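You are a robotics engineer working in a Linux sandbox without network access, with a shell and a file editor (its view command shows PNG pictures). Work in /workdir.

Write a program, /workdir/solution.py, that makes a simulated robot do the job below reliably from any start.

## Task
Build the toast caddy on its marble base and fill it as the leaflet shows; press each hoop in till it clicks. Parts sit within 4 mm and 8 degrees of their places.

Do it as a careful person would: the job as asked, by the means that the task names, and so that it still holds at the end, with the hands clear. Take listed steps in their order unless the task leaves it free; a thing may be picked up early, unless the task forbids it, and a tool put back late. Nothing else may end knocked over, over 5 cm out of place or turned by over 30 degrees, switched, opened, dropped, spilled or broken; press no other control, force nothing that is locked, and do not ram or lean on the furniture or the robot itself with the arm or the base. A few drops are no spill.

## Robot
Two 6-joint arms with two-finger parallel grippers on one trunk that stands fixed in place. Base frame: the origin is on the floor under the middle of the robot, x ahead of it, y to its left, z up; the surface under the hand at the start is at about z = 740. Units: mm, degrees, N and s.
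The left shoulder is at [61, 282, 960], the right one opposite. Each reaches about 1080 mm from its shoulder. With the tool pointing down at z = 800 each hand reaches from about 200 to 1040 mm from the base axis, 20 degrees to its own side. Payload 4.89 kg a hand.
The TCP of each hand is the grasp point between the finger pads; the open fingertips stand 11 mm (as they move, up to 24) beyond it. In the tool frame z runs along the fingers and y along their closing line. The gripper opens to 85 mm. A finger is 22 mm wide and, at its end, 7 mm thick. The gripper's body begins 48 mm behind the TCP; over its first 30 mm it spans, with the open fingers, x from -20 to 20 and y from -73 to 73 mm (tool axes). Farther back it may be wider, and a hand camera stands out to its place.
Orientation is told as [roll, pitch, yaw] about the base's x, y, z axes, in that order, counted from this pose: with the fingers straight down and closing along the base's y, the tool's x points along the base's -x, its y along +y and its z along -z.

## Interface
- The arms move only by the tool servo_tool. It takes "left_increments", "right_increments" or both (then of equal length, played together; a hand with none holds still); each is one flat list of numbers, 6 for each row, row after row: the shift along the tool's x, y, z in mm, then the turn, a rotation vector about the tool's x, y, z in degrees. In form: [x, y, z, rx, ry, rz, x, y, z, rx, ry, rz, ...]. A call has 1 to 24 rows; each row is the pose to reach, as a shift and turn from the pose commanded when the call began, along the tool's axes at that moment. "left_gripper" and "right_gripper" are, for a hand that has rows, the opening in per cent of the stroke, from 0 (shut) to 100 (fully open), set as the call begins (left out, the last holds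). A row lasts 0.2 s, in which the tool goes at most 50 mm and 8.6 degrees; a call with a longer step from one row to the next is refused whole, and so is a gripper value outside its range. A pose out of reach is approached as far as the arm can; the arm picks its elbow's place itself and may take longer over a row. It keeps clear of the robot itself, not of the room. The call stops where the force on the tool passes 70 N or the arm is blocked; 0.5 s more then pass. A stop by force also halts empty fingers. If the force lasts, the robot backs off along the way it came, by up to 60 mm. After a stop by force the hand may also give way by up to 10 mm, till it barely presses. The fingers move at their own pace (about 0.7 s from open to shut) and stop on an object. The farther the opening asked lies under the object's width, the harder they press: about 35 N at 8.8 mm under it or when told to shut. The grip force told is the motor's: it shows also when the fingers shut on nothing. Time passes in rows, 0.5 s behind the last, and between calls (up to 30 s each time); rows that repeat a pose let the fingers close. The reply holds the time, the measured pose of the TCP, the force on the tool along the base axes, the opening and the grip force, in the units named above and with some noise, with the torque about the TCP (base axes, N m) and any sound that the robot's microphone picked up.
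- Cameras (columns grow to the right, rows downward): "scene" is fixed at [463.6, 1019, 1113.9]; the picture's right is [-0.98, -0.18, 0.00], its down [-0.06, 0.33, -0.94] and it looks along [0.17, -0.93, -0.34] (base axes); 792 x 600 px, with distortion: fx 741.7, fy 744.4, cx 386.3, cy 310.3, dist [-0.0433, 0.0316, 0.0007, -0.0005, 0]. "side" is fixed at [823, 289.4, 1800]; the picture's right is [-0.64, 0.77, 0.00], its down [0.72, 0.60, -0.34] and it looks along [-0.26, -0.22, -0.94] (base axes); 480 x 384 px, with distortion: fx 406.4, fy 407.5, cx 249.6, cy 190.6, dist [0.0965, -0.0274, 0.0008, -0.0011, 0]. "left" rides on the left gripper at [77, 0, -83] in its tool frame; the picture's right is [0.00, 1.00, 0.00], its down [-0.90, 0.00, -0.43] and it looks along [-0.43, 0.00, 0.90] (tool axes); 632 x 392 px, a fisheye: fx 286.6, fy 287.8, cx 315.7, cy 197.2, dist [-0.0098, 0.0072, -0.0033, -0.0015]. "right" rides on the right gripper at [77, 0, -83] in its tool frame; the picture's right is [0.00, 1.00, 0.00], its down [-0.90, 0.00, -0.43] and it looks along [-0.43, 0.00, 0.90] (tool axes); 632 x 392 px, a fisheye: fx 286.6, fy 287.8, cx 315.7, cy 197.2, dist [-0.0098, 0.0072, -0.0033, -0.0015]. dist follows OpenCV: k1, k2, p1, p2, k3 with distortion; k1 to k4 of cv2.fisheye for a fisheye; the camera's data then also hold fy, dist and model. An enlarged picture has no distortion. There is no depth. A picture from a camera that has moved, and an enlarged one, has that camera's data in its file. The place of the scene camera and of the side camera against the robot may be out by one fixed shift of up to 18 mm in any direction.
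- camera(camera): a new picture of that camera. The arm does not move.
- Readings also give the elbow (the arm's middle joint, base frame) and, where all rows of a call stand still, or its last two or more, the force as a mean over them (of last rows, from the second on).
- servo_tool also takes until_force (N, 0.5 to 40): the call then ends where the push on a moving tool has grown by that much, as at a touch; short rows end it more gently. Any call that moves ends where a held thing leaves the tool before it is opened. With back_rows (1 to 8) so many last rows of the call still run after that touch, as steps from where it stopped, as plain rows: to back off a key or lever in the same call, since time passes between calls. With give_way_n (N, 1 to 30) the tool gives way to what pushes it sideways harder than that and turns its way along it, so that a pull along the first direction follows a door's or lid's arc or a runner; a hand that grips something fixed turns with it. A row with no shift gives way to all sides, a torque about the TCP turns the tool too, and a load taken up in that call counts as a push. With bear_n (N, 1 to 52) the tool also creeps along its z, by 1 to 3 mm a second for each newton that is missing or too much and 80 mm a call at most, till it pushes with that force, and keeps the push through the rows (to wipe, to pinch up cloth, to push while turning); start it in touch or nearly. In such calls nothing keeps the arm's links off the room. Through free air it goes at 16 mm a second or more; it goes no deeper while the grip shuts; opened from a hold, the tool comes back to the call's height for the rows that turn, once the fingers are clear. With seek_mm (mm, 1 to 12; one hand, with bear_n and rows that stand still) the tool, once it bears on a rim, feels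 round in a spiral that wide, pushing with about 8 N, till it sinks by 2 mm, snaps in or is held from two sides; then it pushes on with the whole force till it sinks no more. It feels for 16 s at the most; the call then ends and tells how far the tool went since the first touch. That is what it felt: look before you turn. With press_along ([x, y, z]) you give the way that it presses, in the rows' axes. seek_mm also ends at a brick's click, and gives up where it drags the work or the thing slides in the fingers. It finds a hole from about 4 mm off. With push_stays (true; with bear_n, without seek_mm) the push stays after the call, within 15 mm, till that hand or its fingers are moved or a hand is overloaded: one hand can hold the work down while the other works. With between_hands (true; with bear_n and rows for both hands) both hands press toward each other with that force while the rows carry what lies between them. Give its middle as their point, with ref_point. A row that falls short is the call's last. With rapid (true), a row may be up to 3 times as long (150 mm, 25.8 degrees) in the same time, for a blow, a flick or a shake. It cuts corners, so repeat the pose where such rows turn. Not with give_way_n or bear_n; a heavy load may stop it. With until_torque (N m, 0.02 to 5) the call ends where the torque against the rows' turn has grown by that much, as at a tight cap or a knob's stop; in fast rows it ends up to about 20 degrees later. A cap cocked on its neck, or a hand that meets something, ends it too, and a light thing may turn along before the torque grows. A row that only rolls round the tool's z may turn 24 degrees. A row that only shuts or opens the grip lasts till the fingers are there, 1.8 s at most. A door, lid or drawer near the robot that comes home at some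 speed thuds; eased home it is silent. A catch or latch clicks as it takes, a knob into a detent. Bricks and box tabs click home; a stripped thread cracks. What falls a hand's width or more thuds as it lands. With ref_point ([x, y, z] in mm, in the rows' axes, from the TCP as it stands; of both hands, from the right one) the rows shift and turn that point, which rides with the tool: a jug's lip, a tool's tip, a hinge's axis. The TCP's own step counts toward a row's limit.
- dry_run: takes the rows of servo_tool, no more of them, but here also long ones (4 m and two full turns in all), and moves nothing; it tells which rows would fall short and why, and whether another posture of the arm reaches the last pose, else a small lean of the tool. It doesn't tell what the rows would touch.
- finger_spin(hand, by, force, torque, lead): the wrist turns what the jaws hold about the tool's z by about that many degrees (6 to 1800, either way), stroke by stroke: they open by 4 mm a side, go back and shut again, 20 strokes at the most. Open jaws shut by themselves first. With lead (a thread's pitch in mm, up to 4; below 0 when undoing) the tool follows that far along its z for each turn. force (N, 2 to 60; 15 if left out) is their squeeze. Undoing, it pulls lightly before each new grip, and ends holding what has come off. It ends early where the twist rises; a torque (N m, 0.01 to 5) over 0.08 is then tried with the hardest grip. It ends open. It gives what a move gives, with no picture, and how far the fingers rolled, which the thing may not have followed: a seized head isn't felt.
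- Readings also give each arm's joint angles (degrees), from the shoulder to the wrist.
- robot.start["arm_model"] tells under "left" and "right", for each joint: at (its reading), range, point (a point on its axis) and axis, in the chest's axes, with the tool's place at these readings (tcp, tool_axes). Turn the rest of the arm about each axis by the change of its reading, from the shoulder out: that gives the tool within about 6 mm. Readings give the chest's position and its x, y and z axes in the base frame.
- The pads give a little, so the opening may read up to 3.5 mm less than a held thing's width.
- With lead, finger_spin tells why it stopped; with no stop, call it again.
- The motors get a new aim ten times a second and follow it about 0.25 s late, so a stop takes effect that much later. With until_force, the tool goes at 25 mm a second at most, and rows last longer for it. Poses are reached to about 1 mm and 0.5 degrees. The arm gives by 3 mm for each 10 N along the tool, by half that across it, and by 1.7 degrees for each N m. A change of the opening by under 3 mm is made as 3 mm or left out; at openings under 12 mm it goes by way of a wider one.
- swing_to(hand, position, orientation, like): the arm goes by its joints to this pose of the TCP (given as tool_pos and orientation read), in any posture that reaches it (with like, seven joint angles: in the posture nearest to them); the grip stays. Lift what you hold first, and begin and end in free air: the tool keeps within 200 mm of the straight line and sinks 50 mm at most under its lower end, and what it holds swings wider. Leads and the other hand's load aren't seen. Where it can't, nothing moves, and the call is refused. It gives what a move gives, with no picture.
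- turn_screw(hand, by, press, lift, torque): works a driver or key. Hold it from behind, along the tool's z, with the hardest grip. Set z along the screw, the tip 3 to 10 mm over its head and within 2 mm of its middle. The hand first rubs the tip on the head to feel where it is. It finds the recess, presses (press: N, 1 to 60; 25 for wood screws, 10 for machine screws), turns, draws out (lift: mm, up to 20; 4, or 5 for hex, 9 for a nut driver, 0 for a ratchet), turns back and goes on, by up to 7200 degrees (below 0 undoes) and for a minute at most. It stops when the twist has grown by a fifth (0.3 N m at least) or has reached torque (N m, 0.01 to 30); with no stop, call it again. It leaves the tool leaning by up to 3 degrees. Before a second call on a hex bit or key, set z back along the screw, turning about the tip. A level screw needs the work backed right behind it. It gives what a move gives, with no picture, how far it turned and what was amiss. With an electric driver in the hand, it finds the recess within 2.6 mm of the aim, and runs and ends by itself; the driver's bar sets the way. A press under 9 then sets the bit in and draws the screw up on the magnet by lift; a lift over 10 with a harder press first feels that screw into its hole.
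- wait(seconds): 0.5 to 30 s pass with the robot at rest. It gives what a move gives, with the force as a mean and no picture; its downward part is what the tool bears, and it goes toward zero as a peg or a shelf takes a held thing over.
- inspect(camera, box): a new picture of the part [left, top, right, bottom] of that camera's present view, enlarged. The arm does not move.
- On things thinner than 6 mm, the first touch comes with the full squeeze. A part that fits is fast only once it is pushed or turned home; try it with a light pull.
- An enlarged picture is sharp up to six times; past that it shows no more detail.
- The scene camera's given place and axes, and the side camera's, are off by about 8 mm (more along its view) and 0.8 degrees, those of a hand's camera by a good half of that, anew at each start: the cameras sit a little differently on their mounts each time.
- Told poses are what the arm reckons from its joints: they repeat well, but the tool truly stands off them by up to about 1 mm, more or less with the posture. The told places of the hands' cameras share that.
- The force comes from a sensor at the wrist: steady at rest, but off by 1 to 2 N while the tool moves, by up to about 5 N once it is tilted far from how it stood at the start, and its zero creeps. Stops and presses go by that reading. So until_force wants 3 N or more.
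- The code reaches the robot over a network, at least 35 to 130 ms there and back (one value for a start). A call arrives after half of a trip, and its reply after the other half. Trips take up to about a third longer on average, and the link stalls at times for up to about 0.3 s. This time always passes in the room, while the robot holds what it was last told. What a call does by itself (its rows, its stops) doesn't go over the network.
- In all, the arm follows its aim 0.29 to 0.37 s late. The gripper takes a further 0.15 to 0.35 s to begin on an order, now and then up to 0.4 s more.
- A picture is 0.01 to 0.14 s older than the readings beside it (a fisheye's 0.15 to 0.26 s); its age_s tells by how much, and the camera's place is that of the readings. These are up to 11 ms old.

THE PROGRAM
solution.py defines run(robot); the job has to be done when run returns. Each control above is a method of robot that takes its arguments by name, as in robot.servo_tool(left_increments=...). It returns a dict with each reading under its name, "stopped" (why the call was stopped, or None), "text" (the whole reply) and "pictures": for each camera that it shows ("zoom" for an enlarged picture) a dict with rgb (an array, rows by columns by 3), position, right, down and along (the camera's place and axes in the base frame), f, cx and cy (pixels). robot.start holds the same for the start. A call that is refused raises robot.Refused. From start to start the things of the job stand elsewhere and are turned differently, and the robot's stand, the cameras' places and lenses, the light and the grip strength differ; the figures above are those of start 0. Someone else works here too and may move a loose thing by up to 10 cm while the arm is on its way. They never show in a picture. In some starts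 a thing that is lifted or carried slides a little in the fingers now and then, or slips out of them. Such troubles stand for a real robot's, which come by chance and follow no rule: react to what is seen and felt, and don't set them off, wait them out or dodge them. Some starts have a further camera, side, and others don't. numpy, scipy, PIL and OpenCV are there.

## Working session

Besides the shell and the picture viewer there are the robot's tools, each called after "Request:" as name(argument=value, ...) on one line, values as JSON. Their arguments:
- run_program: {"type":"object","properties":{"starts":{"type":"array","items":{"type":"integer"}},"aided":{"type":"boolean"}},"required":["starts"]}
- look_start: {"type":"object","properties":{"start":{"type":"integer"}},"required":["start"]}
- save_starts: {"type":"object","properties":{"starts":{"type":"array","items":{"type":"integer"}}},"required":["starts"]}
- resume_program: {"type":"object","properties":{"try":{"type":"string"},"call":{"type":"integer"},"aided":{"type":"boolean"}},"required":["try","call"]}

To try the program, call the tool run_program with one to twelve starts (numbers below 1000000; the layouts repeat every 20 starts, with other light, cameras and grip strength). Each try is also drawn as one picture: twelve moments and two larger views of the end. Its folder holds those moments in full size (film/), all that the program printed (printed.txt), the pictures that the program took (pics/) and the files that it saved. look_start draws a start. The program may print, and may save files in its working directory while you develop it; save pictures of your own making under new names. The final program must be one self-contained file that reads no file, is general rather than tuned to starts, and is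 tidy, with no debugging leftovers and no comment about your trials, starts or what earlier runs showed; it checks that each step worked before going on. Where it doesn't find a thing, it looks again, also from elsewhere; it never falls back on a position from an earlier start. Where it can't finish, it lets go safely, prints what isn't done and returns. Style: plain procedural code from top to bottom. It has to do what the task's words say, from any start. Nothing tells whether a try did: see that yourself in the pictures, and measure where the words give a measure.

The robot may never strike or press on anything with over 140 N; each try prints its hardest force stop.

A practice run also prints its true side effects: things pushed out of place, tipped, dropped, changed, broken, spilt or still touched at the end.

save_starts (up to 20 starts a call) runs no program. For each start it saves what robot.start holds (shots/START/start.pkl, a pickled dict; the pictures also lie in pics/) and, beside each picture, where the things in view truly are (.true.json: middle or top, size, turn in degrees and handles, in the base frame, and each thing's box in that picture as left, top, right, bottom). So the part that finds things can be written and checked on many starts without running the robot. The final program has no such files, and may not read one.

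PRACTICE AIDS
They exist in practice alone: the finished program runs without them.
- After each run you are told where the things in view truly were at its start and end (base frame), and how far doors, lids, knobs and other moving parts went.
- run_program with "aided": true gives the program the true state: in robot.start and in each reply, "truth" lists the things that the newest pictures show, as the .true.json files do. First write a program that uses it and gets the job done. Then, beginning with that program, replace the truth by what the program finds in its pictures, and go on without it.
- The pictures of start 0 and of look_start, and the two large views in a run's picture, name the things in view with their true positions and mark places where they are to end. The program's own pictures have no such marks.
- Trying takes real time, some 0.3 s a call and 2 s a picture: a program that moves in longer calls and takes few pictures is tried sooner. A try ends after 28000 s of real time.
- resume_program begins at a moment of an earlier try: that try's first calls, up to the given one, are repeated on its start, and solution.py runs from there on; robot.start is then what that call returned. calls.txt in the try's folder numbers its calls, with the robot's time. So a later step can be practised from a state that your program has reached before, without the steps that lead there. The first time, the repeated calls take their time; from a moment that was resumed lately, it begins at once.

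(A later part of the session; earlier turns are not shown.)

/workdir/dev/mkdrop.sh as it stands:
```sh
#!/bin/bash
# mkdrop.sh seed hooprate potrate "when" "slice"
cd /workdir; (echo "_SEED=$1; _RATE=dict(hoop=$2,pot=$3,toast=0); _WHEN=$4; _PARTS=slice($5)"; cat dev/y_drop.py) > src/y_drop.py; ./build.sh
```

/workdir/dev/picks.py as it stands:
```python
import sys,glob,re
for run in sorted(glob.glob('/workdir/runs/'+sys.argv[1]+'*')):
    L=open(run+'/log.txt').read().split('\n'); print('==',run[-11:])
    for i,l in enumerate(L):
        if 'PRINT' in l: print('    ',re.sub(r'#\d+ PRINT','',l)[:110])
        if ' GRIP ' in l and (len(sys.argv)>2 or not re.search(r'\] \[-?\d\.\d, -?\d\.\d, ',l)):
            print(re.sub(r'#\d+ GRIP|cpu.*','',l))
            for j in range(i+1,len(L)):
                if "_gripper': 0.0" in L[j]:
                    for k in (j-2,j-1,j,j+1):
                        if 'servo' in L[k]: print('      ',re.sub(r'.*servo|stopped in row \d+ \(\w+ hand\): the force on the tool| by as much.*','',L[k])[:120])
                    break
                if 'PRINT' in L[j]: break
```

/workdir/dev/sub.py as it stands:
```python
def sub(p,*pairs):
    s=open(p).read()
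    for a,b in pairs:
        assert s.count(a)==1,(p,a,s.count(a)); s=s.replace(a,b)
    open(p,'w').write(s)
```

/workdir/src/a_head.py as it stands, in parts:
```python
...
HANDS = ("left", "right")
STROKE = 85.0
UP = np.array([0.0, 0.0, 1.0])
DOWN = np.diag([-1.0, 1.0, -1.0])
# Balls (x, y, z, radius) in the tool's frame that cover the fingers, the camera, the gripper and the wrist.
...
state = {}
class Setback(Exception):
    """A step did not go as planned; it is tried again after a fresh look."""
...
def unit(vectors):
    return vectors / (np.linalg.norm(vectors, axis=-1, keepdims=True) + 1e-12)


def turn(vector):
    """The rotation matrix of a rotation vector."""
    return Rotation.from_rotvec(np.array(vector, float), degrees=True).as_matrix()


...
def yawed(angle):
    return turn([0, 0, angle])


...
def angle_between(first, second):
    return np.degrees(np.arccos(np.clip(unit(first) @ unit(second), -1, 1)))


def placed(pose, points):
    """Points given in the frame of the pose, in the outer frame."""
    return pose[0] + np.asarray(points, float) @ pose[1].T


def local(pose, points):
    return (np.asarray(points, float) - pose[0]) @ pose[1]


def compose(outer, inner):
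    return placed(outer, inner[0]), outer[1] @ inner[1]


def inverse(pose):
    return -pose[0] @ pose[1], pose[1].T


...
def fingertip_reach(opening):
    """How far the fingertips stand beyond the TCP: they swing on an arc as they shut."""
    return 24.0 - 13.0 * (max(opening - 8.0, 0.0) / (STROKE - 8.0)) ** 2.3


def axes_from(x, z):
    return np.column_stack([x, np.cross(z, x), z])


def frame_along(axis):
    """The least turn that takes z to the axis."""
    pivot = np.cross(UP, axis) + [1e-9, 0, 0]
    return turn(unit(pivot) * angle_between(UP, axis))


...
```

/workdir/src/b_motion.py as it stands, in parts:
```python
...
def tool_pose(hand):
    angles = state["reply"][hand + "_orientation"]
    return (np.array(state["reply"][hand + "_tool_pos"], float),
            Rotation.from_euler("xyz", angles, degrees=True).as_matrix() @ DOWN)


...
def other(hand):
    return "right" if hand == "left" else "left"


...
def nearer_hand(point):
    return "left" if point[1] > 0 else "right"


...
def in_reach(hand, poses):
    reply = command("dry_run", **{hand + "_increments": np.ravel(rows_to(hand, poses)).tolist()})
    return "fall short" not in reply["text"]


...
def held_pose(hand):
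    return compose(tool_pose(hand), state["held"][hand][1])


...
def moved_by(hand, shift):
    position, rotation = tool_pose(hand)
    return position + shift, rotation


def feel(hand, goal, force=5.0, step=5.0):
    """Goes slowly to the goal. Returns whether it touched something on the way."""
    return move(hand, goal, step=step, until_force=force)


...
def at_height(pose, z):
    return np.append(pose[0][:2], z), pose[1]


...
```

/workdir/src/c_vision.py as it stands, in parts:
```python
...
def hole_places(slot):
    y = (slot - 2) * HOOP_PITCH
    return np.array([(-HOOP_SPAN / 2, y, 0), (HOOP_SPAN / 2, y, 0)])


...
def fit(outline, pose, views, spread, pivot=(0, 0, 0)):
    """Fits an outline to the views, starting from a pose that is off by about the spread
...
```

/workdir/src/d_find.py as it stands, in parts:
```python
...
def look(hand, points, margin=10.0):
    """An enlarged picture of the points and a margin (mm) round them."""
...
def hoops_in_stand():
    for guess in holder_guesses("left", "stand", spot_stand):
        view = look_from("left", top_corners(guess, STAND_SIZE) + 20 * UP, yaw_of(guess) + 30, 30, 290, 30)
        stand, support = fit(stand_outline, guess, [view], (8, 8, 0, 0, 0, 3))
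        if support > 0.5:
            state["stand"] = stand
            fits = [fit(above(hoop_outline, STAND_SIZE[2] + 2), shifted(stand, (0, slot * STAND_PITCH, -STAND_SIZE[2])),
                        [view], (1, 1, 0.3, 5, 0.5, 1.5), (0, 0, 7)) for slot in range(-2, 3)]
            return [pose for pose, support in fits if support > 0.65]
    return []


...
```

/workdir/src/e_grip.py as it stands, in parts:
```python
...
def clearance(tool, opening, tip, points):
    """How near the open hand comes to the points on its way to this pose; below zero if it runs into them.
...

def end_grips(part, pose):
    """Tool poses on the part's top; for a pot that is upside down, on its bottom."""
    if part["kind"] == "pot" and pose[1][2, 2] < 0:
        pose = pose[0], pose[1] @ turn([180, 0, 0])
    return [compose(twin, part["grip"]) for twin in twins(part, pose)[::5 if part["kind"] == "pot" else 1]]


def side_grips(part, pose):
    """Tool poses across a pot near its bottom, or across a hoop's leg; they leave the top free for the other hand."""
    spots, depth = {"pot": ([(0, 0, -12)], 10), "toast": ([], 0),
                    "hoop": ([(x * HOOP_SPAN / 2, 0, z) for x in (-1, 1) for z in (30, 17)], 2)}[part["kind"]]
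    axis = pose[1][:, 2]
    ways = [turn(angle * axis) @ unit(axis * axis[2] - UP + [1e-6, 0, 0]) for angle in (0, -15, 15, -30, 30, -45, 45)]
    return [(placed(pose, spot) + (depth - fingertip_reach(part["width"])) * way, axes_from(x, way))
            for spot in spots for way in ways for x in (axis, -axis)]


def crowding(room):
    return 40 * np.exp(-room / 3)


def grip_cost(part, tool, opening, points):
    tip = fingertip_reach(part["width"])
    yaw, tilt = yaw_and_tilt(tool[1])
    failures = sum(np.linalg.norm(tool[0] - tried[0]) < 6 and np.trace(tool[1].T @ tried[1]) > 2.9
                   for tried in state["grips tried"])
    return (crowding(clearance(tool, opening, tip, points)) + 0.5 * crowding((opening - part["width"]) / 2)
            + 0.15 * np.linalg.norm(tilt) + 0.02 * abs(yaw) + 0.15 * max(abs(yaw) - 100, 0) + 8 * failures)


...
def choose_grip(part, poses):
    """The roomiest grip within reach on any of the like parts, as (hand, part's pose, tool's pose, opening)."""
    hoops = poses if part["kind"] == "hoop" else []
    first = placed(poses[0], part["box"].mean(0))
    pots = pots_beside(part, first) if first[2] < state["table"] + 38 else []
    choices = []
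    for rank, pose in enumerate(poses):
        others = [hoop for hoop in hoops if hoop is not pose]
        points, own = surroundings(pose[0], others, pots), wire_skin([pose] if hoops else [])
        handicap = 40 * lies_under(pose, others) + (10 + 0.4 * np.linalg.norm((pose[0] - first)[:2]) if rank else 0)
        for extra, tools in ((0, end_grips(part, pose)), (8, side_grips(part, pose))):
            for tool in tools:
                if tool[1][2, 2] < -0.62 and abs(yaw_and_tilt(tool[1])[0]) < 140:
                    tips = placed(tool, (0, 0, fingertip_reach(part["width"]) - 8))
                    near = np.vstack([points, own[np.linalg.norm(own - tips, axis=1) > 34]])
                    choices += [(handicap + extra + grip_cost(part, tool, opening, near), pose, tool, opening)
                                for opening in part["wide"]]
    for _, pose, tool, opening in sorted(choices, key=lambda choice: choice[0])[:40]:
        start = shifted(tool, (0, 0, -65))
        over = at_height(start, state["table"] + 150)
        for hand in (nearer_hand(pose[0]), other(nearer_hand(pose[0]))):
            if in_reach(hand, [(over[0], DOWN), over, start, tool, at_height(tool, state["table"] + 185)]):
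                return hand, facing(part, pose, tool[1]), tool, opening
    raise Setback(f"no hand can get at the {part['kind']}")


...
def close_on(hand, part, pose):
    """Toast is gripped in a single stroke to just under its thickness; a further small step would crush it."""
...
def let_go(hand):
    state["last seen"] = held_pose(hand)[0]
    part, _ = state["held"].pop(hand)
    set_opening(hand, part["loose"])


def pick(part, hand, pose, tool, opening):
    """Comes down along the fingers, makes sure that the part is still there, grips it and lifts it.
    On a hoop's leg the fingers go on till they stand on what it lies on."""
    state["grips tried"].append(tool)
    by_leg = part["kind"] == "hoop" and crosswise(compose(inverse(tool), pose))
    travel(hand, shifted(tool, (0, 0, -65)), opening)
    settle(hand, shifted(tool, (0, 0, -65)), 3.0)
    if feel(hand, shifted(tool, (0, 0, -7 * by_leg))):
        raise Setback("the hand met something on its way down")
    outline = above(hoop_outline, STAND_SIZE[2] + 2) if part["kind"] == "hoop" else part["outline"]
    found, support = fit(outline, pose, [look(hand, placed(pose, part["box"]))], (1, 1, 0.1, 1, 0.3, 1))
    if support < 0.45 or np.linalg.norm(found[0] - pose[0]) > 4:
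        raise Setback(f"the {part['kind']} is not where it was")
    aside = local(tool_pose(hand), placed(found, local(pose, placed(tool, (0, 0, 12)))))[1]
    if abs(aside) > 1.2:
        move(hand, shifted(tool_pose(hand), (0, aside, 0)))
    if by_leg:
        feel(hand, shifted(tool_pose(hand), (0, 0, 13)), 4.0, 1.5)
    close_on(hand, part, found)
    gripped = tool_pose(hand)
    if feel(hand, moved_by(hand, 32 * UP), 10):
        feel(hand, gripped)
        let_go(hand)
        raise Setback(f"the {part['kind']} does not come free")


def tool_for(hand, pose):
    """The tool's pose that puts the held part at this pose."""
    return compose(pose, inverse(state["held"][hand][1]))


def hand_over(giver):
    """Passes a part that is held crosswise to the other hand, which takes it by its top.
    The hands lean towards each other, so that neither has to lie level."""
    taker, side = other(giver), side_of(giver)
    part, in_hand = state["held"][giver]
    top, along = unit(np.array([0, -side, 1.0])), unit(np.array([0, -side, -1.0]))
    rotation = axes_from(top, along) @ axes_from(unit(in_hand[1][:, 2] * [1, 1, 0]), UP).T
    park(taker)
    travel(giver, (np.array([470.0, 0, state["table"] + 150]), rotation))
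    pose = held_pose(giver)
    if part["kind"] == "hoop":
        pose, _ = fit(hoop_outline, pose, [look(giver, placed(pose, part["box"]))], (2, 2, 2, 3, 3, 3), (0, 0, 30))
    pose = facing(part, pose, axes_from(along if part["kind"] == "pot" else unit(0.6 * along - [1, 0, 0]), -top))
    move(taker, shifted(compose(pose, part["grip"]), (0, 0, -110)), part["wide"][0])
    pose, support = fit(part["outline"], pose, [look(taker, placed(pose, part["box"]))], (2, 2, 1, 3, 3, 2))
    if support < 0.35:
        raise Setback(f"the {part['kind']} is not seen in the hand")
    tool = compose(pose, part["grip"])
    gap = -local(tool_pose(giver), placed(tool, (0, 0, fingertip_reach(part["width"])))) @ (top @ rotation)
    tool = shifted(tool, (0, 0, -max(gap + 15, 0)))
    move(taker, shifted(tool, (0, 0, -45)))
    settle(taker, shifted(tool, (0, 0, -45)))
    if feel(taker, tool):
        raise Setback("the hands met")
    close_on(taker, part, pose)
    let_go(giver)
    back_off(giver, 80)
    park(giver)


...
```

```bash
cd /workdir && python3 - <<'E'
exec(open('/workdir/dev/sub.py').read())
sub('src/d_find.py',('if support > 0.65]','if support > 0.76]'))
sub('src/e_grip.py',('''def end_grips(''','''def room_below(tool, opening, tip, points):
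    """How much farther than this pose the fingertips could go down."""
    x, y, z = local(tool, points).T
    return np.clip(z[(abs(x) < 13) & (abs(y) < opening / 2 + 9)].min(initial=100) - tip, -3, 30)


def end_grips('''),('for z in (30, 17)]','for z in (32, 22, 12)]'),
('''    return (crowding(clearance(tool, opening, tip, points)) + 0.5 * crowding((opening - part["width"]) / 2)
            + 0.15''','''    return (crowding(clearance(tool, opening, tip, points)) + crowding(2 * room_below(tool, opening, tip, points) + 6)
            + 0.5 * crowding((opening - part["width"]) / 2)
            + 0.15'''),
('''        for extra, tools in ((0, end_grips(part, pose)), (8, side_grips(part, pose))):
''','''        for extra, tools, openings in ((0, end_grips(part, pose), part["wide"]),
                                       (6, side_grips(part, pose), part["wide"][bool(hoops):])):
'''),('for opening in part["wide"]]','for opening in openings]'),
('''    On a hoop's leg the fingers go on till they stand on what it lies on."""''','''    On a hoop's leg the fingers go a little farther, or till they touch what it lies on."""'''),
('if support < 0.45 or np.linalg.norm(found[0]','if support < 0.55 or np.linalg.norm(found[0]'),
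('(0, 0, 13)), 4.0, 1.5)','(0, 0, 9)), 4.0, 1.5)'),
('''    if feel(hand, moved_by(hand, 32 * UP), 10):''','''    if feel(hand, moved_by(hand, 32 * (pose[1][:, 2] if pose[1][2, 2] > 0.8 else UP)), 8):'''),
('''    pose, support = fit(part["outline"], pose, [look(taker, placed(pose, part["box"]))], (2, 2, 1, 3, 3, 2))
''','''    spread = (2, 2, 1, 3, 3, 2) if part["kind"] == "pot" else (0.5, 2.5, 0.5, 2, 0.5, 2)
    pose, support = fit(part["outline"], pose, [look(taker, placed(pose, part["box"]))], spread)
'''))
E
dev/mkdrop.sh 2 0.9 0 "[1,2,2,2,3,3,4,5]" "0,5"
```

```text
1772 solution.py
```

Request:
run_program(starts=[2,7,8,13], aided=true)

```text
start 2: the program ran to its end; ended at 705 s after 394 calls; force stops 0; side effects: none; picture: runs/021_start2/film.png
truly, at the start (base frame, mm): marble caddy base middle [586.0, -71.0, 751.0], turned 2.0 degrees; red jam pot middle [539.0, 416.0, 767.0], turned -171.0 degrees; blue butter pot middle [687.0, 360.0, 772.0], turned 22.0 degrees; toast triangle middle [575.0, -256.0, 788.0], turned 0.0 degrees; toast triangle middle [575.0, -322.0, 788.0], turned 0.0 degrees; toast triangle middle [575.0, -388.0, 788.0], turned 0.0 degrees; toast triangle middle [575.0, -454.0, 788.0], turned 0.0 degrees; copper hoop middle [531.0, 349.0, 783.0], turned -3.0 degrees; copper hoop middle [529.0, 299.0, 783.0], turned -3.0 degrees; copper hoop middle [526.0, 249.0, 783.0], turned -3.0 degrees; copper hoop middle [523.0, 199.0, 783.0], turned -3.0 degrees; copper hoop middle [520.0, 149.0, 783.0], turned -3.0 degrees; blue cooling board middle [594.0, -355.0, 759.0], turned -90.0 degrees; black parts board middle [586.0, 246.0, 752.0], turned -93.0 degrees; napkin middle [576.0, -620.0, 763.0], its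 own corners [[583.0, -635.0, 741.0], [639.0, -701.0, 745.0], [652.0, -629.0, 771.0], [457.0, -533.0, 743.0]], 23% lying open; leaflet middle [858.0, -53.0, 873.0], turned -90.0 degrees
truly, at the end (base frame, mm): marble caddy base middle [580.0, -75.0, 751.0], turned 4.0 degrees; red jam pot middle [539.0, 416.0, 767.0], turned -171.0 degrees; blue butter pot middle [687.0, 360.0, 772.0], turned 22.0 degrees; toast triangle middle [575.0, -256.0, 788.0], turned 0.0 degrees; toast triangle middle [575.0, -322.0, 788.0], turned 0.0 degrees; toast triangle middle [575.0, -388.0, 788.0], turned 0.0 degrees; toast triangle middle [575.0, -454.0, 788.0], turned 0.0 degrees; copper hoop middle [583.0, -123.0, 779.0], turned 4.0 degrees; copper hoop middle [582.0, -99.0, 779.0], turned 4.0 degrees; copper hoop middle [580.0, -75.0, 779.0], turned -176.0 degrees; copper hoop middle [578.0, -51.0, 779.0], turned 4.0 degrees; copper hoop middle [576.0, -27.0, 779.0], turned 4.0 degrees; napkin middle [576.0, -620.0, 763.0], its own corners [[583.0, -635.0, 741.0], [639.0, -701.0, 745.0], [652.0, -629.0, 771.0], [457.0, -533.0, 743.0]], 23% lying open; blue cooling board middle [594.0, -355.0, 759.0], turned -90.0 degrees; black parts board middle [586.0, 246.0, 752.0], turned -93.0 degrees
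62 hoop 1: the hoop slipped out of the fingers
112 hoop 1: dropped
158 hoop 1: the hoop does not come free
204 hoop 1: the hoop does not come free
250 hoop 1: the hoop does not come free
289 hoop 1: the hoop does not come free
326 hoop 1: the hoop slipped out of the fingers
437 hoop 2: the hoop slipped out of the fingers
489 hoop 3: the hoop slipped out of the fingers
599 hoop 4: the hoop slipped out of the fingers
667 hoop 5: the hoop slipped out of the fingers
705 The caddy is built and filled.

start 7: the program ran to its end; ended at 508 s after 279 calls; force stops 0; side effects: none; picture: runs/021_start7/film.png
truly, at the start (base frame, mm): marble caddy base middle [675.0, 37.0, 751.0], turned 8.0 degrees; red jam pot middle [720.0, 389.0, 772.0], turned 104.0 degrees; blue butter pot middle [600.0, 519.0, 762.0], turned -23.0 degrees; toast triangle middle [675.0, -156.0, 788.0], turned 0.0 degrees; toast triangle middle [675.0, -222.0, 788.0], turned 0.0 degrees; toast triangle middle [675.0, -288.0, 788.0], turned 0.0 degrees; toast triangle middle [675.0, -354.0, 788.0], turned 0.0 degrees; copper hoop middle [634.0, 435.0, 783.0], turned 0.0 degrees; copper hoop middle [634.0, 385.0, 783.0], turned 0.0 degrees; copper hoop middle [634.0, 335.0, 783.0], turned 0.0 degrees; copper hoop middle [634.0, 285.0, 783.0], turned 0.0 degrees; copper hoop middle [634.0, 235.0, 783.0], turned 0.0 degrees; black parts board middle [694.0, 335.0, 752.0], turned -90.0 degrees; blue cooling board middle [694.0, -255.0, 759.0], turned -90.0 degrees; napkin middle [676.0, -520.0, 763.0], its own corners [[683.0, -535.0, 741.0], [739.0, -601.0, 745.0], [752.0, -529.0, 771.0], [557.0, -433.0, 743.0]], 23% lying open
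truly, at the end (base frame, mm): marble caddy base middle [675.0, 37.0, 751.0], turned 8.0 degrees; red jam pot middle [721.0, 389.0, 772.0], turned 104.0 degrees; blue butter pot middle [600.0, 519.0, 762.0], turned -23.0 degrees; toast triangle middle [675.0, -156.0, 788.0], turned 0.0 degrees; toast triangle middle [675.0, -222.0, 788.0], turned 0.0 degrees; toast triangle middle [675.0, -288.0, 788.0], turned 0.0 degrees; toast triangle middle [675.0, -354.0, 788.0], turned 0.0 degrees; copper hoop middle [682.0, -10.0, 779.0], turned 7.0 degrees; copper hoop middle [679.0, 14.0, 779.0], turned 8.0 degrees; copper hoop middle [675.0, 37.0, 779.0], turned 8.0 degrees; copper hoop middle [672.0, 61.0, 779.0], turned 8.0 degrees; copper hoop middle [668.0, 85.0, 779.0], turned 8.0 degrees; napkin middle [676.0, -520.0, 763.0], its own corners [[683.0, -535.0, 741.0], [739.0, -601.0, 745.0], [752.0, -529.0, 771.0], [557.0, -433.0, 743.0]], 23% lying open; black parts board middle [694.0, 335.0, 752.0], turned -90.0 degrees; blue cooling board middle [694.0, -255.0, 759.0], turned -90.0 degrees
64 hoop 1: the hoop slipped out of the fingers
107 hoop 2: the hoop slipped out of the fingers
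179 hoop 3: the hoop slipped out of the fingers
224 hoop 4: the hoop slipped out of the fingers
297 hoop 4: the hoop slipped out of the fingers
415 hoop 5: the hoop slipped out of the fingers
508 The caddy is built and filled.

start 8: the program ran to its end; ended at 618 s after 766 calls; force stops 0; side effects: none; picture: runs/021_start8/film.png
truly, at the start (base frame, mm): marble caddy base middle [578.0, 147.0, 751.0], turned -8.0 degrees; red jam pot middle [465.0, 259.0, 762.0], turned -28.0 degrees; blue butter pot middle [463.0, 535.0, 772.0], turned 177.0 degrees; toast triangle middle [560.0, -59.0, 788.0], turned 0.0 degrees; toast triangle middle [560.0, -125.0, 788.0], turned 0.0 degrees; toast triangle middle [559.0, -191.0, 788.0], turned 0.0 degrees; toast triangle middle [559.0, -257.0, 788.0], turned 0.0 degrees; copper hoop middle [534.0, 535.0, 783.0], turned 0.0 degrees; copper hoop middle [534.0, 485.0, 783.0], turned 0.0 degrees; copper hoop middle [534.0, 435.0, 783.0], turned 0.0 degrees; copper hoop middle [534.0, 385.0, 783.0], turned 0.0 degrees; copper hoop middle [534.0, 335.0, 783.0], turned 0.0 degrees; black parts board middle [594.0, 435.0, 752.0], turned -90.0 degrees; blue cooling board middle [579.0, -158.0, 759.0], turned -90.0 degrees; leaflet middle [856.0, 137.0, 873.0], turned -91.0 degrees; napkin middle [576.0, -420.0, 763.0], its own corners [[583.0, -435.0, 741.0], [639.0, -501.0, 745.0], [652.0, -429.0, 771.0], [457.0, -333.0, 743.0]], 23% lying open
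truly, at the end (base frame, mm): marble caddy base middle [578.0, 147.0, 751.0], turned -8.0 degrees; red jam pot middle [465.0, 259.0, 762.0], turned -28.0 degrees; blue butter pot middle [463.0, 535.0, 772.0], turned 177.0 degrees; toast triangle middle [560.0, -59.0, 788.0], turned 0.0 degrees; toast triangle middle [560.0, -125.0, 788.0], turned 0.0 degrees; toast triangle middle [559.0, -191.0, 788.0], turned 0.0 degrees; toast triangle middle [559.0, -257.0, 788.0], turned 0.0 degrees; copper hoop middle [575.0, 123.0, 779.0], turned -8.0 degrees; copper hoop middle [287.0, 448.0, 742.0], turned -6.0 degrees; copper hoop middle [578.0, 147.0, 779.0], turned -8.0 degrees; copper hoop middle [581.0, 171.0, 779.0], turned -8.0 degrees; copper hoop middle [585.0, 195.0, 779.0], turned -8.0 degrees; napkin middle [576.0, -420.0, 763.0], its own corners [[583.0, -435.0, 741.0], [639.0, -501.0, 745.0], [652.0, -429.0, 771.0], [457.0, -333.0, 743.0]], 23% lying open; black parts board middle [594.0, 435.0, 752.0], turned -90.0 degrees
62 hoop 1: the hoop slipped out of the fingers
100 hoop 2: the hoop slipped out of the fingers
164 hoop 3: the hoop slipped out of the fingers
204 hoop 4: the hoop slipped out of the fingers
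277 hoop 4: the hoop slipped out of the fingers
343 hoop 5: the fingers did not close on the hoop
381 hoop 5: the fingers did not close on the hoop
420 hoop 5: the fingers did not close on the hoop
457 hoop 5: the fingers did not close on the hoop
496 hoop 5: the fingers did not close on the hoop
534 hoop 5: the fingers did not close on the hoop
572 hoop 5: the fingers did not close on the hoop
611 hoop 5: the fingers did not close on the hoop
618 Not done: hoop 5

start 13: the program ran to its end; ended at 517 s after 279 calls; force stops 0; side effects: none; picture: runs/021_start13/film.png
truly, at the start (base frame, mm): marble caddy base middle [697.0, 94.0, 751.0], turned -34.0 degrees; red jam pot middle [853.0, 375.0, 768.0], turned -51.0 degrees; blue butter pot middle [769.0, 391.0, 772.0], turned 87.0 degrees; toast triangle middle [653.0, -103.0, 788.0], turned -1.0 degrees; toast triangle middle [652.0, -169.0, 788.0], turned -1.0 degrees; toast triangle middle [651.0, -235.0, 788.0], turned -1.0 degrees; toast triangle middle [651.0, -301.0, 788.0], turned -1.0 degrees; copper hoop middle [626.0, 485.0, 783.0], turned 0.0 degrees; copper hoop middle [627.0, 435.0, 783.0], turned 0.0 degrees; copper hoop middle [627.0, 385.0, 783.0], turned 0.0 degrees; copper hoop middle [627.0, 335.0, 783.0], turned 0.0 degrees; copper hoop middle [627.0, 285.0, 783.0], turned 0.0 degrees; black parts board middle [687.0, 385.0, 752.0], turned -90.0 degrees; blue cooling board middle [671.0, -202.0, 759.0], turned -91.0 degrees; leaflet middle [964.0, 113.0, 873.0], turned -91.0 degrees; napkin middle [676.0, -470.0, 763.0], its own corners [[683.0, -485.0, 741.0], [739.0, -551.0, 745.0], [752.0, -479.0, 771.0], [557.0, -383.0, 743.0]], 23% lying open
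truly, at the end (base frame, mm): marble caddy base middle [697.0, 94.0, 751.0], turned -34.0 degrees; red jam pot middle [853.0, 375.0, 768.0], turned -51.0 degrees; blue butter pot middle [769.0, 391.0, 772.0], turned 87.0 degrees; toast triangle middle [653.0, -103.0, 788.0], turned -1.0 degrees; toast triangle middle [652.0, -169.0, 788.0], turned -1.0 degrees; toast triangle middle [651.0, -235.0, 788.0], turned -1.0 degrees; toast triangle middle [651.0, -301.0, 788.0], turned -1.0 degrees; copper hoop middle [670.0, 54.0, 779.0], turned -33.0 degrees; copper hoop middle [683.0, 74.0, 779.0], turned -34.0 degrees; copper hoop middle [697.0, 94.0, 779.0], turned -34.0 degrees; copper hoop middle [710.0, 114.0, 779.0], turned -35.0 degrees; copper hoop middle [724.0, 134.0, 779.0], turned -34.0 degrees; napkin middle [676.0, -470.0, 763.0], its own corners [[683.0, -485.0, 741.0], [739.0, -551.0, 745.0], [752.0, -479.0, 771.0], [557.0, -383.0, 743.0]], 23% lying open; black parts board middle [687.0, 385.0, 752.0], turned -90.0 degrees
66 hoop 1: the hoop slipped out of the fingers
107 hoop 2: the hoop slipped out of the fingers
169 hoop 3: the hoop slipped out of the fingers
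313 hoop 4: the hoop slipped out of the fingers
358 hoop 5: the hoop slipped out of the fingers
418 hoop 5: the hoop slipped out of the fingers
517 The caddy is built and filled.
```

```bash
cd /workdir; python3 dev/picks.py 021_start2 all | head -52; python3 dev/picks.py 021_start8 | tail -42 | head -22
```

```text
== /021_start2
  41.9  5 left [520.7, 149.3, 750.2] [-0.5, -0.0, -2.7] tool [520.7 149.9 825.7] yaw/tilt [-3. -0. -0. -0.] open 32.0 clear 20.6 
        left 15 {'until_force': 5.0} [520.7, 150.1, 826.1] [-0.6, -0.1, -2.9] F [0.2, 0.2, 0.3] w 32.4 0.1   
        left 1 {'left_gripper': 0.0} [520.7, 150.1, 826.1] [-0.6, -0.1, -2.9] F [0.2, 0.3, 0.2] w 4.8 33.4   
        left 9 {'until_force': 8} [521.2, 150.0, 858.3] [-0.6, -0.2, -2.9] F [0.2, 0.0, -0.6] w 4.8 33.4   
       62.0  hoop 1: the hoop slipped out of the fingers
  97.1  5 right [583.4, -33.2, 758.0] [8.5, -8.8, -16.9] tool [569.3 -40.6 831.7] yaw/tilt [-16.   8.  -9.  -0.] open 32.0 clear 50.0 
        right 16 {'until_force': 5.0} [569.1, -40.7, 831.7] [8.3, -8.9, -16.9] F [0.1, -0.1, 0.7] w 31.6 0.1   
        right 1 {'right_gripper': 0.0} [569.1, -40.6, 831.7] [8.3, -8.9, -16.7] F [0.5, 0.5, 0.2] w 4.8 33.9   
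        right 9 {'until_force': 8} [569.1, -40.5, 832.2] [8.3, -8.8, -16.9] F [-0.2, 0.2, -0.2] w 4.8 32.9  changed
      112.4  hoop 1: dropped
 143.8  5 right [582.6, -33.7, 758.4] [8.0, -8.7, -17.1] tool [568.6 -40.5 832.3] yaw/tilt [-16.   8.  -9.  -0.] open 32.0 clear 50.0 
        right 15 {'until_force': 5.0} [568.3, -40.6, 832.5] [7.9, -8.9, -17.1] F [0.2, -0.6, 0.3] w 32.4 0.1   
        right 1 {'right_gripper': 0.0} [568.4, -40.5, 832.6] [7.9, -8.9, -17.0] F [0.9, 0.0, 0.4] w 4.8 33.1   
        right 9 {'until_force': 8} [568.0, -40.5, 833.0] [7.9, -8.8, -17.1] F [0.1, -0.5, 0.1] w 4.8 33.4  changed
      158.5  hoop 1: the hoop does not come free
 188.7  5 right [581.4, -33.3, 758.2] [8.6, -8.2, -17.0] tool [568.  -41.  832.1] yaw/tilt [-16.   9.  -8.  -0.] open 32.0 clear 50.0 
        right 16 {'until_force': 5.0} [567.8, -40.9, 831.6] [8.6, -8.2, -17.1] F [0.5, -0.6, 0.6] w 32.4 0.2   
        right 1 {'right_gripper': 0.0} [567.8, -40.8, 831.8] [8.6, -8.3, -17.1] F [-0.1, 0.1, 0.5] w 4.8 33.5   
        right 9 {'until_force': 8} [567.5, -41.0, 832.6] [8.7, -8.3, -17.1] F [0.1, 0.2, -0.1] w 4.8 32.9  changed
      204.2  hoop 1: the hoop does not come free
 234.2  5 right [579.9, -34.4, 757.9] [8.0, -8.3, -17.1] tool [566.5 -41.2 831.8] yaw/tilt [-17.   8.  -8.  -0.] open 32.0 clear 50.0 
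        right 16 {'until_force': 5.0} [566.9, -42.0, 831.9] [7.8, -8.4, -17.1] F [0.2, -0.8, 0.3] w 31.6 0.1   
        right 1 {'right_gripper': 0.0} [567.2, -40.8, 831.7] [7.8, -8.4, -17.1] F [0.5, -0.9, 0.3] w 4.8 33.4   
        right 9 {'until_force': 8} [565.6, -41.8, 833.2] [7.9, -8.4, -17.1] F [0.1, -0.6, 0.2] w 4.8 33.0  changed
      249.5  hoop 1: the hoop does not come free
 273.9  5 right [577.9, -35.4, 758.4] [6.1, -8.9, -16.6] tool [564.6 -39.7 832.6] yaw/tilt [-16.   6.  -9.  -0.] open 32.0 clear 50.0 
        right 15 {'until_force': 5.0} [564.9, -40.3, 832.7] [5.9, -9.0, -16.5] F [0.2, -0.1, 0.3] w 32.4 0.0   
        right 1 {'right_gripper': 0.0} [564.9, -40.0, 832.7] [6.0, -8.9, -16.6] F [0.5, 1.8, 0.4] w 4.8 32.9   
        right 9 {'until_force': 8} [564.1, -40.7, 834.9] [5.9, -8.7, -16.5] F [-1.4, 0.4, 0.3] w 4.8 33.3  changed
      288.8  hoop 1: the hoop does not come free
 313.1  5 right [575.6, -37.9, 757.3] [3.4, -9.1, -16.2] tool [563.  -38.8 831.7] yaw/tilt [-16.   3.  -9.  -0.] open 32.0 clear 50.0 
        right 15 {'until_force': 5.0} [562.6, -39.2, 831.9] [3.3, -9.1, -16.1] F [0.4, -0.1, -0.2] w 31.9 0.0   
        right 1 {'right_gripper': 0.0} [562.5, -39.1, 832.0] [3.3, -9.1, -16.1] F [0.7, 0.2, 0.2] w 4.8 33.6   
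        right 9 {'until_force': 8} [557.8, -38.5, 862.9] [3.3, -9.1, -16.1] F [0.0, 0.3, -1.2] w 0.0 27.9 stopped in row 9 (rig
      326.4  hoop 1: the hoop slipped out of the fingers
 351.8  5 right [571.3, -36.4, 765.1] [-90.4, 0.2, -15.7] tool [545.7 -16.6 787.1] yaw/tilt [74. -0.  0.  0.] open 16.0 clear 50.0 
        right 8 {'until_force': 4.0} [545.5, -16.8, 786.2] [0.2, 0.3, 74.1] F [0.9, -0.2, 0.8] w 16.3 0.5   
        right 1 {'right_gripper': 0.0} [545.7, -16.8, 786.1] [0.1, 0.8, 74.0] F [1.3, -0.1, 2.6] w 4.8 34.2   
        right 9 {'until_force': 8} [545.9, -17.0, 817.8] [0.2, 0.8, 74.1] F [0.3, -0.4, -0.8] w 4.8 34.3   
 414.4  4 left [523.2, 199.0, 750.2] [-0.1, -0.1, -3.6] tool [523.2 199.2 825.7] yaw/tilt [-4. -0. -0.  0.] open 32.0 clear 21.0 
        left 16 {'until_force': 5.0} [523.8, 199.4, 826.0] [-0.2, 0.2, -3.5] F [0.9, 0.5, -0.2] w 32.4 0.0   
        left 1 {'left_gripper': 0.0} [523.8, 199.5, 825.9] [-0.2, 0.2, -3.5] F [0.9, 0.4, -0.1] w 4.8 33.6   
        left 9 {'until_force': 8} [523.4, 199.7, 857.5] [-0.2, 0.2, -3.5] F [0.6, 0.0, -0.5] w 4.8 33.2   
      437.2  hoop 2: the hoop slipped out of the fingers
 469.7  3 left [525.5, 248.8, 750.2] [-0.4, -0.0, -2.9] tool [525.5 249.3 825.7] yaw/tilt [-3. -0. -0. -0.] open 32.0 clear 20.8 
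        left 15 {'until_force': 5.0} [525.1, 249.3, 826.3] [-0.4, -0.1, -2.8] F [0.5, 0.5, 0.0] w 32.4 0.0   
        left 1 {'left_gripper': 0.0} [524.9, 249.3, 826.5] [-0.4, -0.2, -2.8] F [0.6, 0.3, 0.3] w 4.8 33.5   
        left 9 {'until_force': 8} [525.2, 249.6, 857.7] [-0.4, -0.2, -2.8] F [0.6, 0.2, -1.1] w 4.8 33.3   
      489.0  hoop 3: the hoop slipped out of the fingers
 522.8  3 left [376.7, 295.2, 741.8] [89.6, 0.2, 13.4] tool [354.9 257.3 764.1] yaw/tilt [-77.   0.  -0.   0.] open 16.0 clear 45.6 
        left 8 {'until_force': 4.0} [355.5, 256.8, 764.4] [0.0, -0.4, -76.7] F [0.6, 0.2, 0.4] w 15.6 0.0  changed
      277.2  hoop 4: the hoop slipped out of the fingers
 325.6  1 left [286.9, 414.6, 743.6] [90.1, -1.3, 174.9] tool [325.3 443.3 764.1] yaw/tilt [85. 15.  0. -0.] open 16.0 clear -2.6 
        left 8 {'until_force': 4.0} [325.9, 443.3, 766.7] [15.0, 0.0, 84.8] F [0.5, -0.3, -0.6] w 16.1 0.1  changed
        left 1 {'left_gripper': 0.0} [326.4, 443.3, 767.5] [15.1, 0.0, 84.8] F [-0.1, -0.8, 3.7] w 0.0 30.0   
        left 1 {'left_gripper': 18.9} [326.5, 443.3, 767.6] [15.0, 0.0, 84.8] F [0.6, -0.3, -0.7] w 16.1 0.0   
      343.4  hoop 5: the fingers did not close on the hoop
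 364.6  1 left [286.6, 414.9, 743.3] [89.5, 0.3, 174.8] tool [325.  443.4 765. ] yaw/tilt [85. 15. -0. -0.] open 16.0 clear -0.3 
        left 8 {'until_force': 4.0} [325.6, 442.8, 766.8] [15.1, -0.2, 84.7] F [0.7, -0.6, -0.3] w 16.1 0.0  changed
        left 1 {'left_gripper': 0.0} [325.8, 443.2, 767.5] [15.1, -0.2, 84.7] F [1.1, -0.2, 1.9] w 0.0 29.8   
        left 1 {'left_gripper': 18.9} [325.9, 442.8, 766.8] [15.1, -0.2, 84.7] F [0.7, -0.5, 0.1] w 16.1 0.0   
      381.1  hoop 5: the fingers did not close on the hoop
 402.3  1 left [286.2, 414.7, 743.1] [89.8, -0.9, 174.6] tool [324.8 443.1 764. ] yaw/tilt [85. 15. -0.  0.] open 16.0 clear -2.8 
        left 8 {'until_force': 4.0} [325.2, 443.0, 766.8] [15.1, 0.0, 84.6] F [0.8, -0.1, -0.2] w 16.4 0.1  changed
        left 1 {'left_gripper': 0.0} [325.4, 443.3, 767.7] [15.1, 0.0, 84.6] F [0.8, -0.4, 2.4] w 0.0 29.8   
        left 1 {'left_gripper': 19.3} [325.2, 443.0, 766.9] [15.1, 0.0, 84.6] F [0.6, -0.2, -0.7] w 16.1 0.1   
      420.1  hoop 5: the fingers did not close on the hoop
 441.2  1 left [285.9, 414.8, 743.9] [90.5, 0.4, 174.6] tool [323.5 433.6 765.1] yaw/tilt [84. 15.  1. -0.] open 16.0 clear 1.4 
        left 8 {'until_force': 4.0} [323.4, 433.3, 766.7] [15.0, 0.6, 84.2] F [0.6, -0.2, -0.5] w 15.7 0.1  changed
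        left 1 {'left_gripper': 0.0} [323.4, 433.5, 767.7] [15.0, 0.5, 84.2] F [0.6, -0.5, 2.7] w 0.0 30.0   
        left 1 {'left_gripper': 18.5} [323.6, 433.3, 767.0] [15.0, 0.5, 84.2] F [0.9, -0.1, -0.5] w 16.1 0.6   
      456.6  hoop 5: the fingers did not close on the hoop
 477.7  1 left [285.2, 414.9, 742.5] [88.9, -0.5, 174.1] tool [324.  442.6 764.1] yaw/tilt [84. 15. -1.  0.] open 16.0 clear -3.0 
```

```bash
cd /workdir && python3 - <<'E'
exec(open('/workdir/dev/sub.py').read())
sub('src/e_grip.py',('''    ways = [turn(angle * axis) @ unit(axis * axis[2] - UP + [1e-6, 0, 0]) for angle in (0, -15, 15, -30, 30, -45, 45)]
    return [(placed(pose, spot) + (depth - fingertip_reach(part["width"])) * way, axes_from(x, way))
            for spot in spots for way in ways for x in (axis, -axis)]
''','''    square = axes_from(axis, unit(axis * axis[2] - UP + [1e-6, 0, 0]))
    tools = []
    for roll, pitch in [(roll, 0) for roll in (0, -6, 6, -15, 15, -30, 30, -45, 45)] + [(0, -15), (0, 15)]:
        rotation = square @ turn([roll, pitch, 0])
        reach = fingertip_reach(part["width"]) - depth + FINGER_WIDTH / 2 * np.tan(np.radians(abs(pitch)))
        tools += [(placed(pose, spot) - reach * rotation[:, 2], rotation @ yawed(flip))
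                  for spot in spots for flip in (0, 180)]
    return tools
'''),('[:40]:','[:100]:'),
('''        over = at_height(start, state["table"] + 150)
        for hand in (nearer_hand(pose[0]), other(nearer_hand(pose[0]))):
            if in_reach(hand, [(over[0], DOWN), over, start, tool, at_height(tool, state["table"] + 185)]):
''','''        way = [(np.array([500, tool[0][1], state["table"] + 200]), DOWN), at_height(start, state["table"] + 140),
               start, tool, at_height(tool, state["table"] + 185)]
        for hand in (nearer_hand(pose[0]), other(nearer_hand(pose[0]))):
            if in_reach(hand, way):
'''),
('''    close_on(hand, part, found)
    gripped = tool_pose(hand)
    if feel(hand, moved_by(hand, 32 * (pose[1][:, 2] if pose[1][2, 2] > 0.8 else UP)), 8):
        feel(hand, gripped)
        let_go(hand)
        raise Setback(f"the {part['kind']} does not come free")


def tool_for(hand, pose):
    """The tool's pose that puts the held part at this pose."""
    return compose(pose, inverse(state["held"][hand][1]))
''','''    close_on(hand, part, found)
    lift(hand, part)
'''),
('''def pick(part''','''def tool_for(hand, pose):
    """The tool's pose that puts the held part at this pose."""
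    return compose(pose, inverse(state["held"][hand][1]))


def lift(hand, part):
    """Frees the gripped part. A hoop that stands aslant may be wedged in a hole, so it is first set upright."""
    gripped, pose = tool_pose(hand), held_pose(hand)
    if part["kind"] == "hoop" and 5 < angle_between(pose[1][:, 2], UP) < 25:
        foot = max(placed(pose, hole_places(2)), key=lambda point: point[2])
        righting = frame_along(pose[1][:, 2]).T
        feel(hand, tool_for(hand, (foot + 2 * UP + righting @ (pose[0] - foot), righting @ pose[1])), 12)
    if feel(hand, moved_by(hand, 32 * UP), 10):
        feel(hand, gripped)
        let_go(hand)
        raise Setback(f"the {part['kind']} does not come free")


def pick(part'''))
sub('src/a_head.py',('STROKE = 85.0\n','STROKE = 85.0\nFINGER_WIDTH = 22.0\n'))
E
dev/mkdrop.sh 2 0.9 0 "[1,2,2,2,3,3,4,5]" "0,5"
```

```text
1788 solution.py
```

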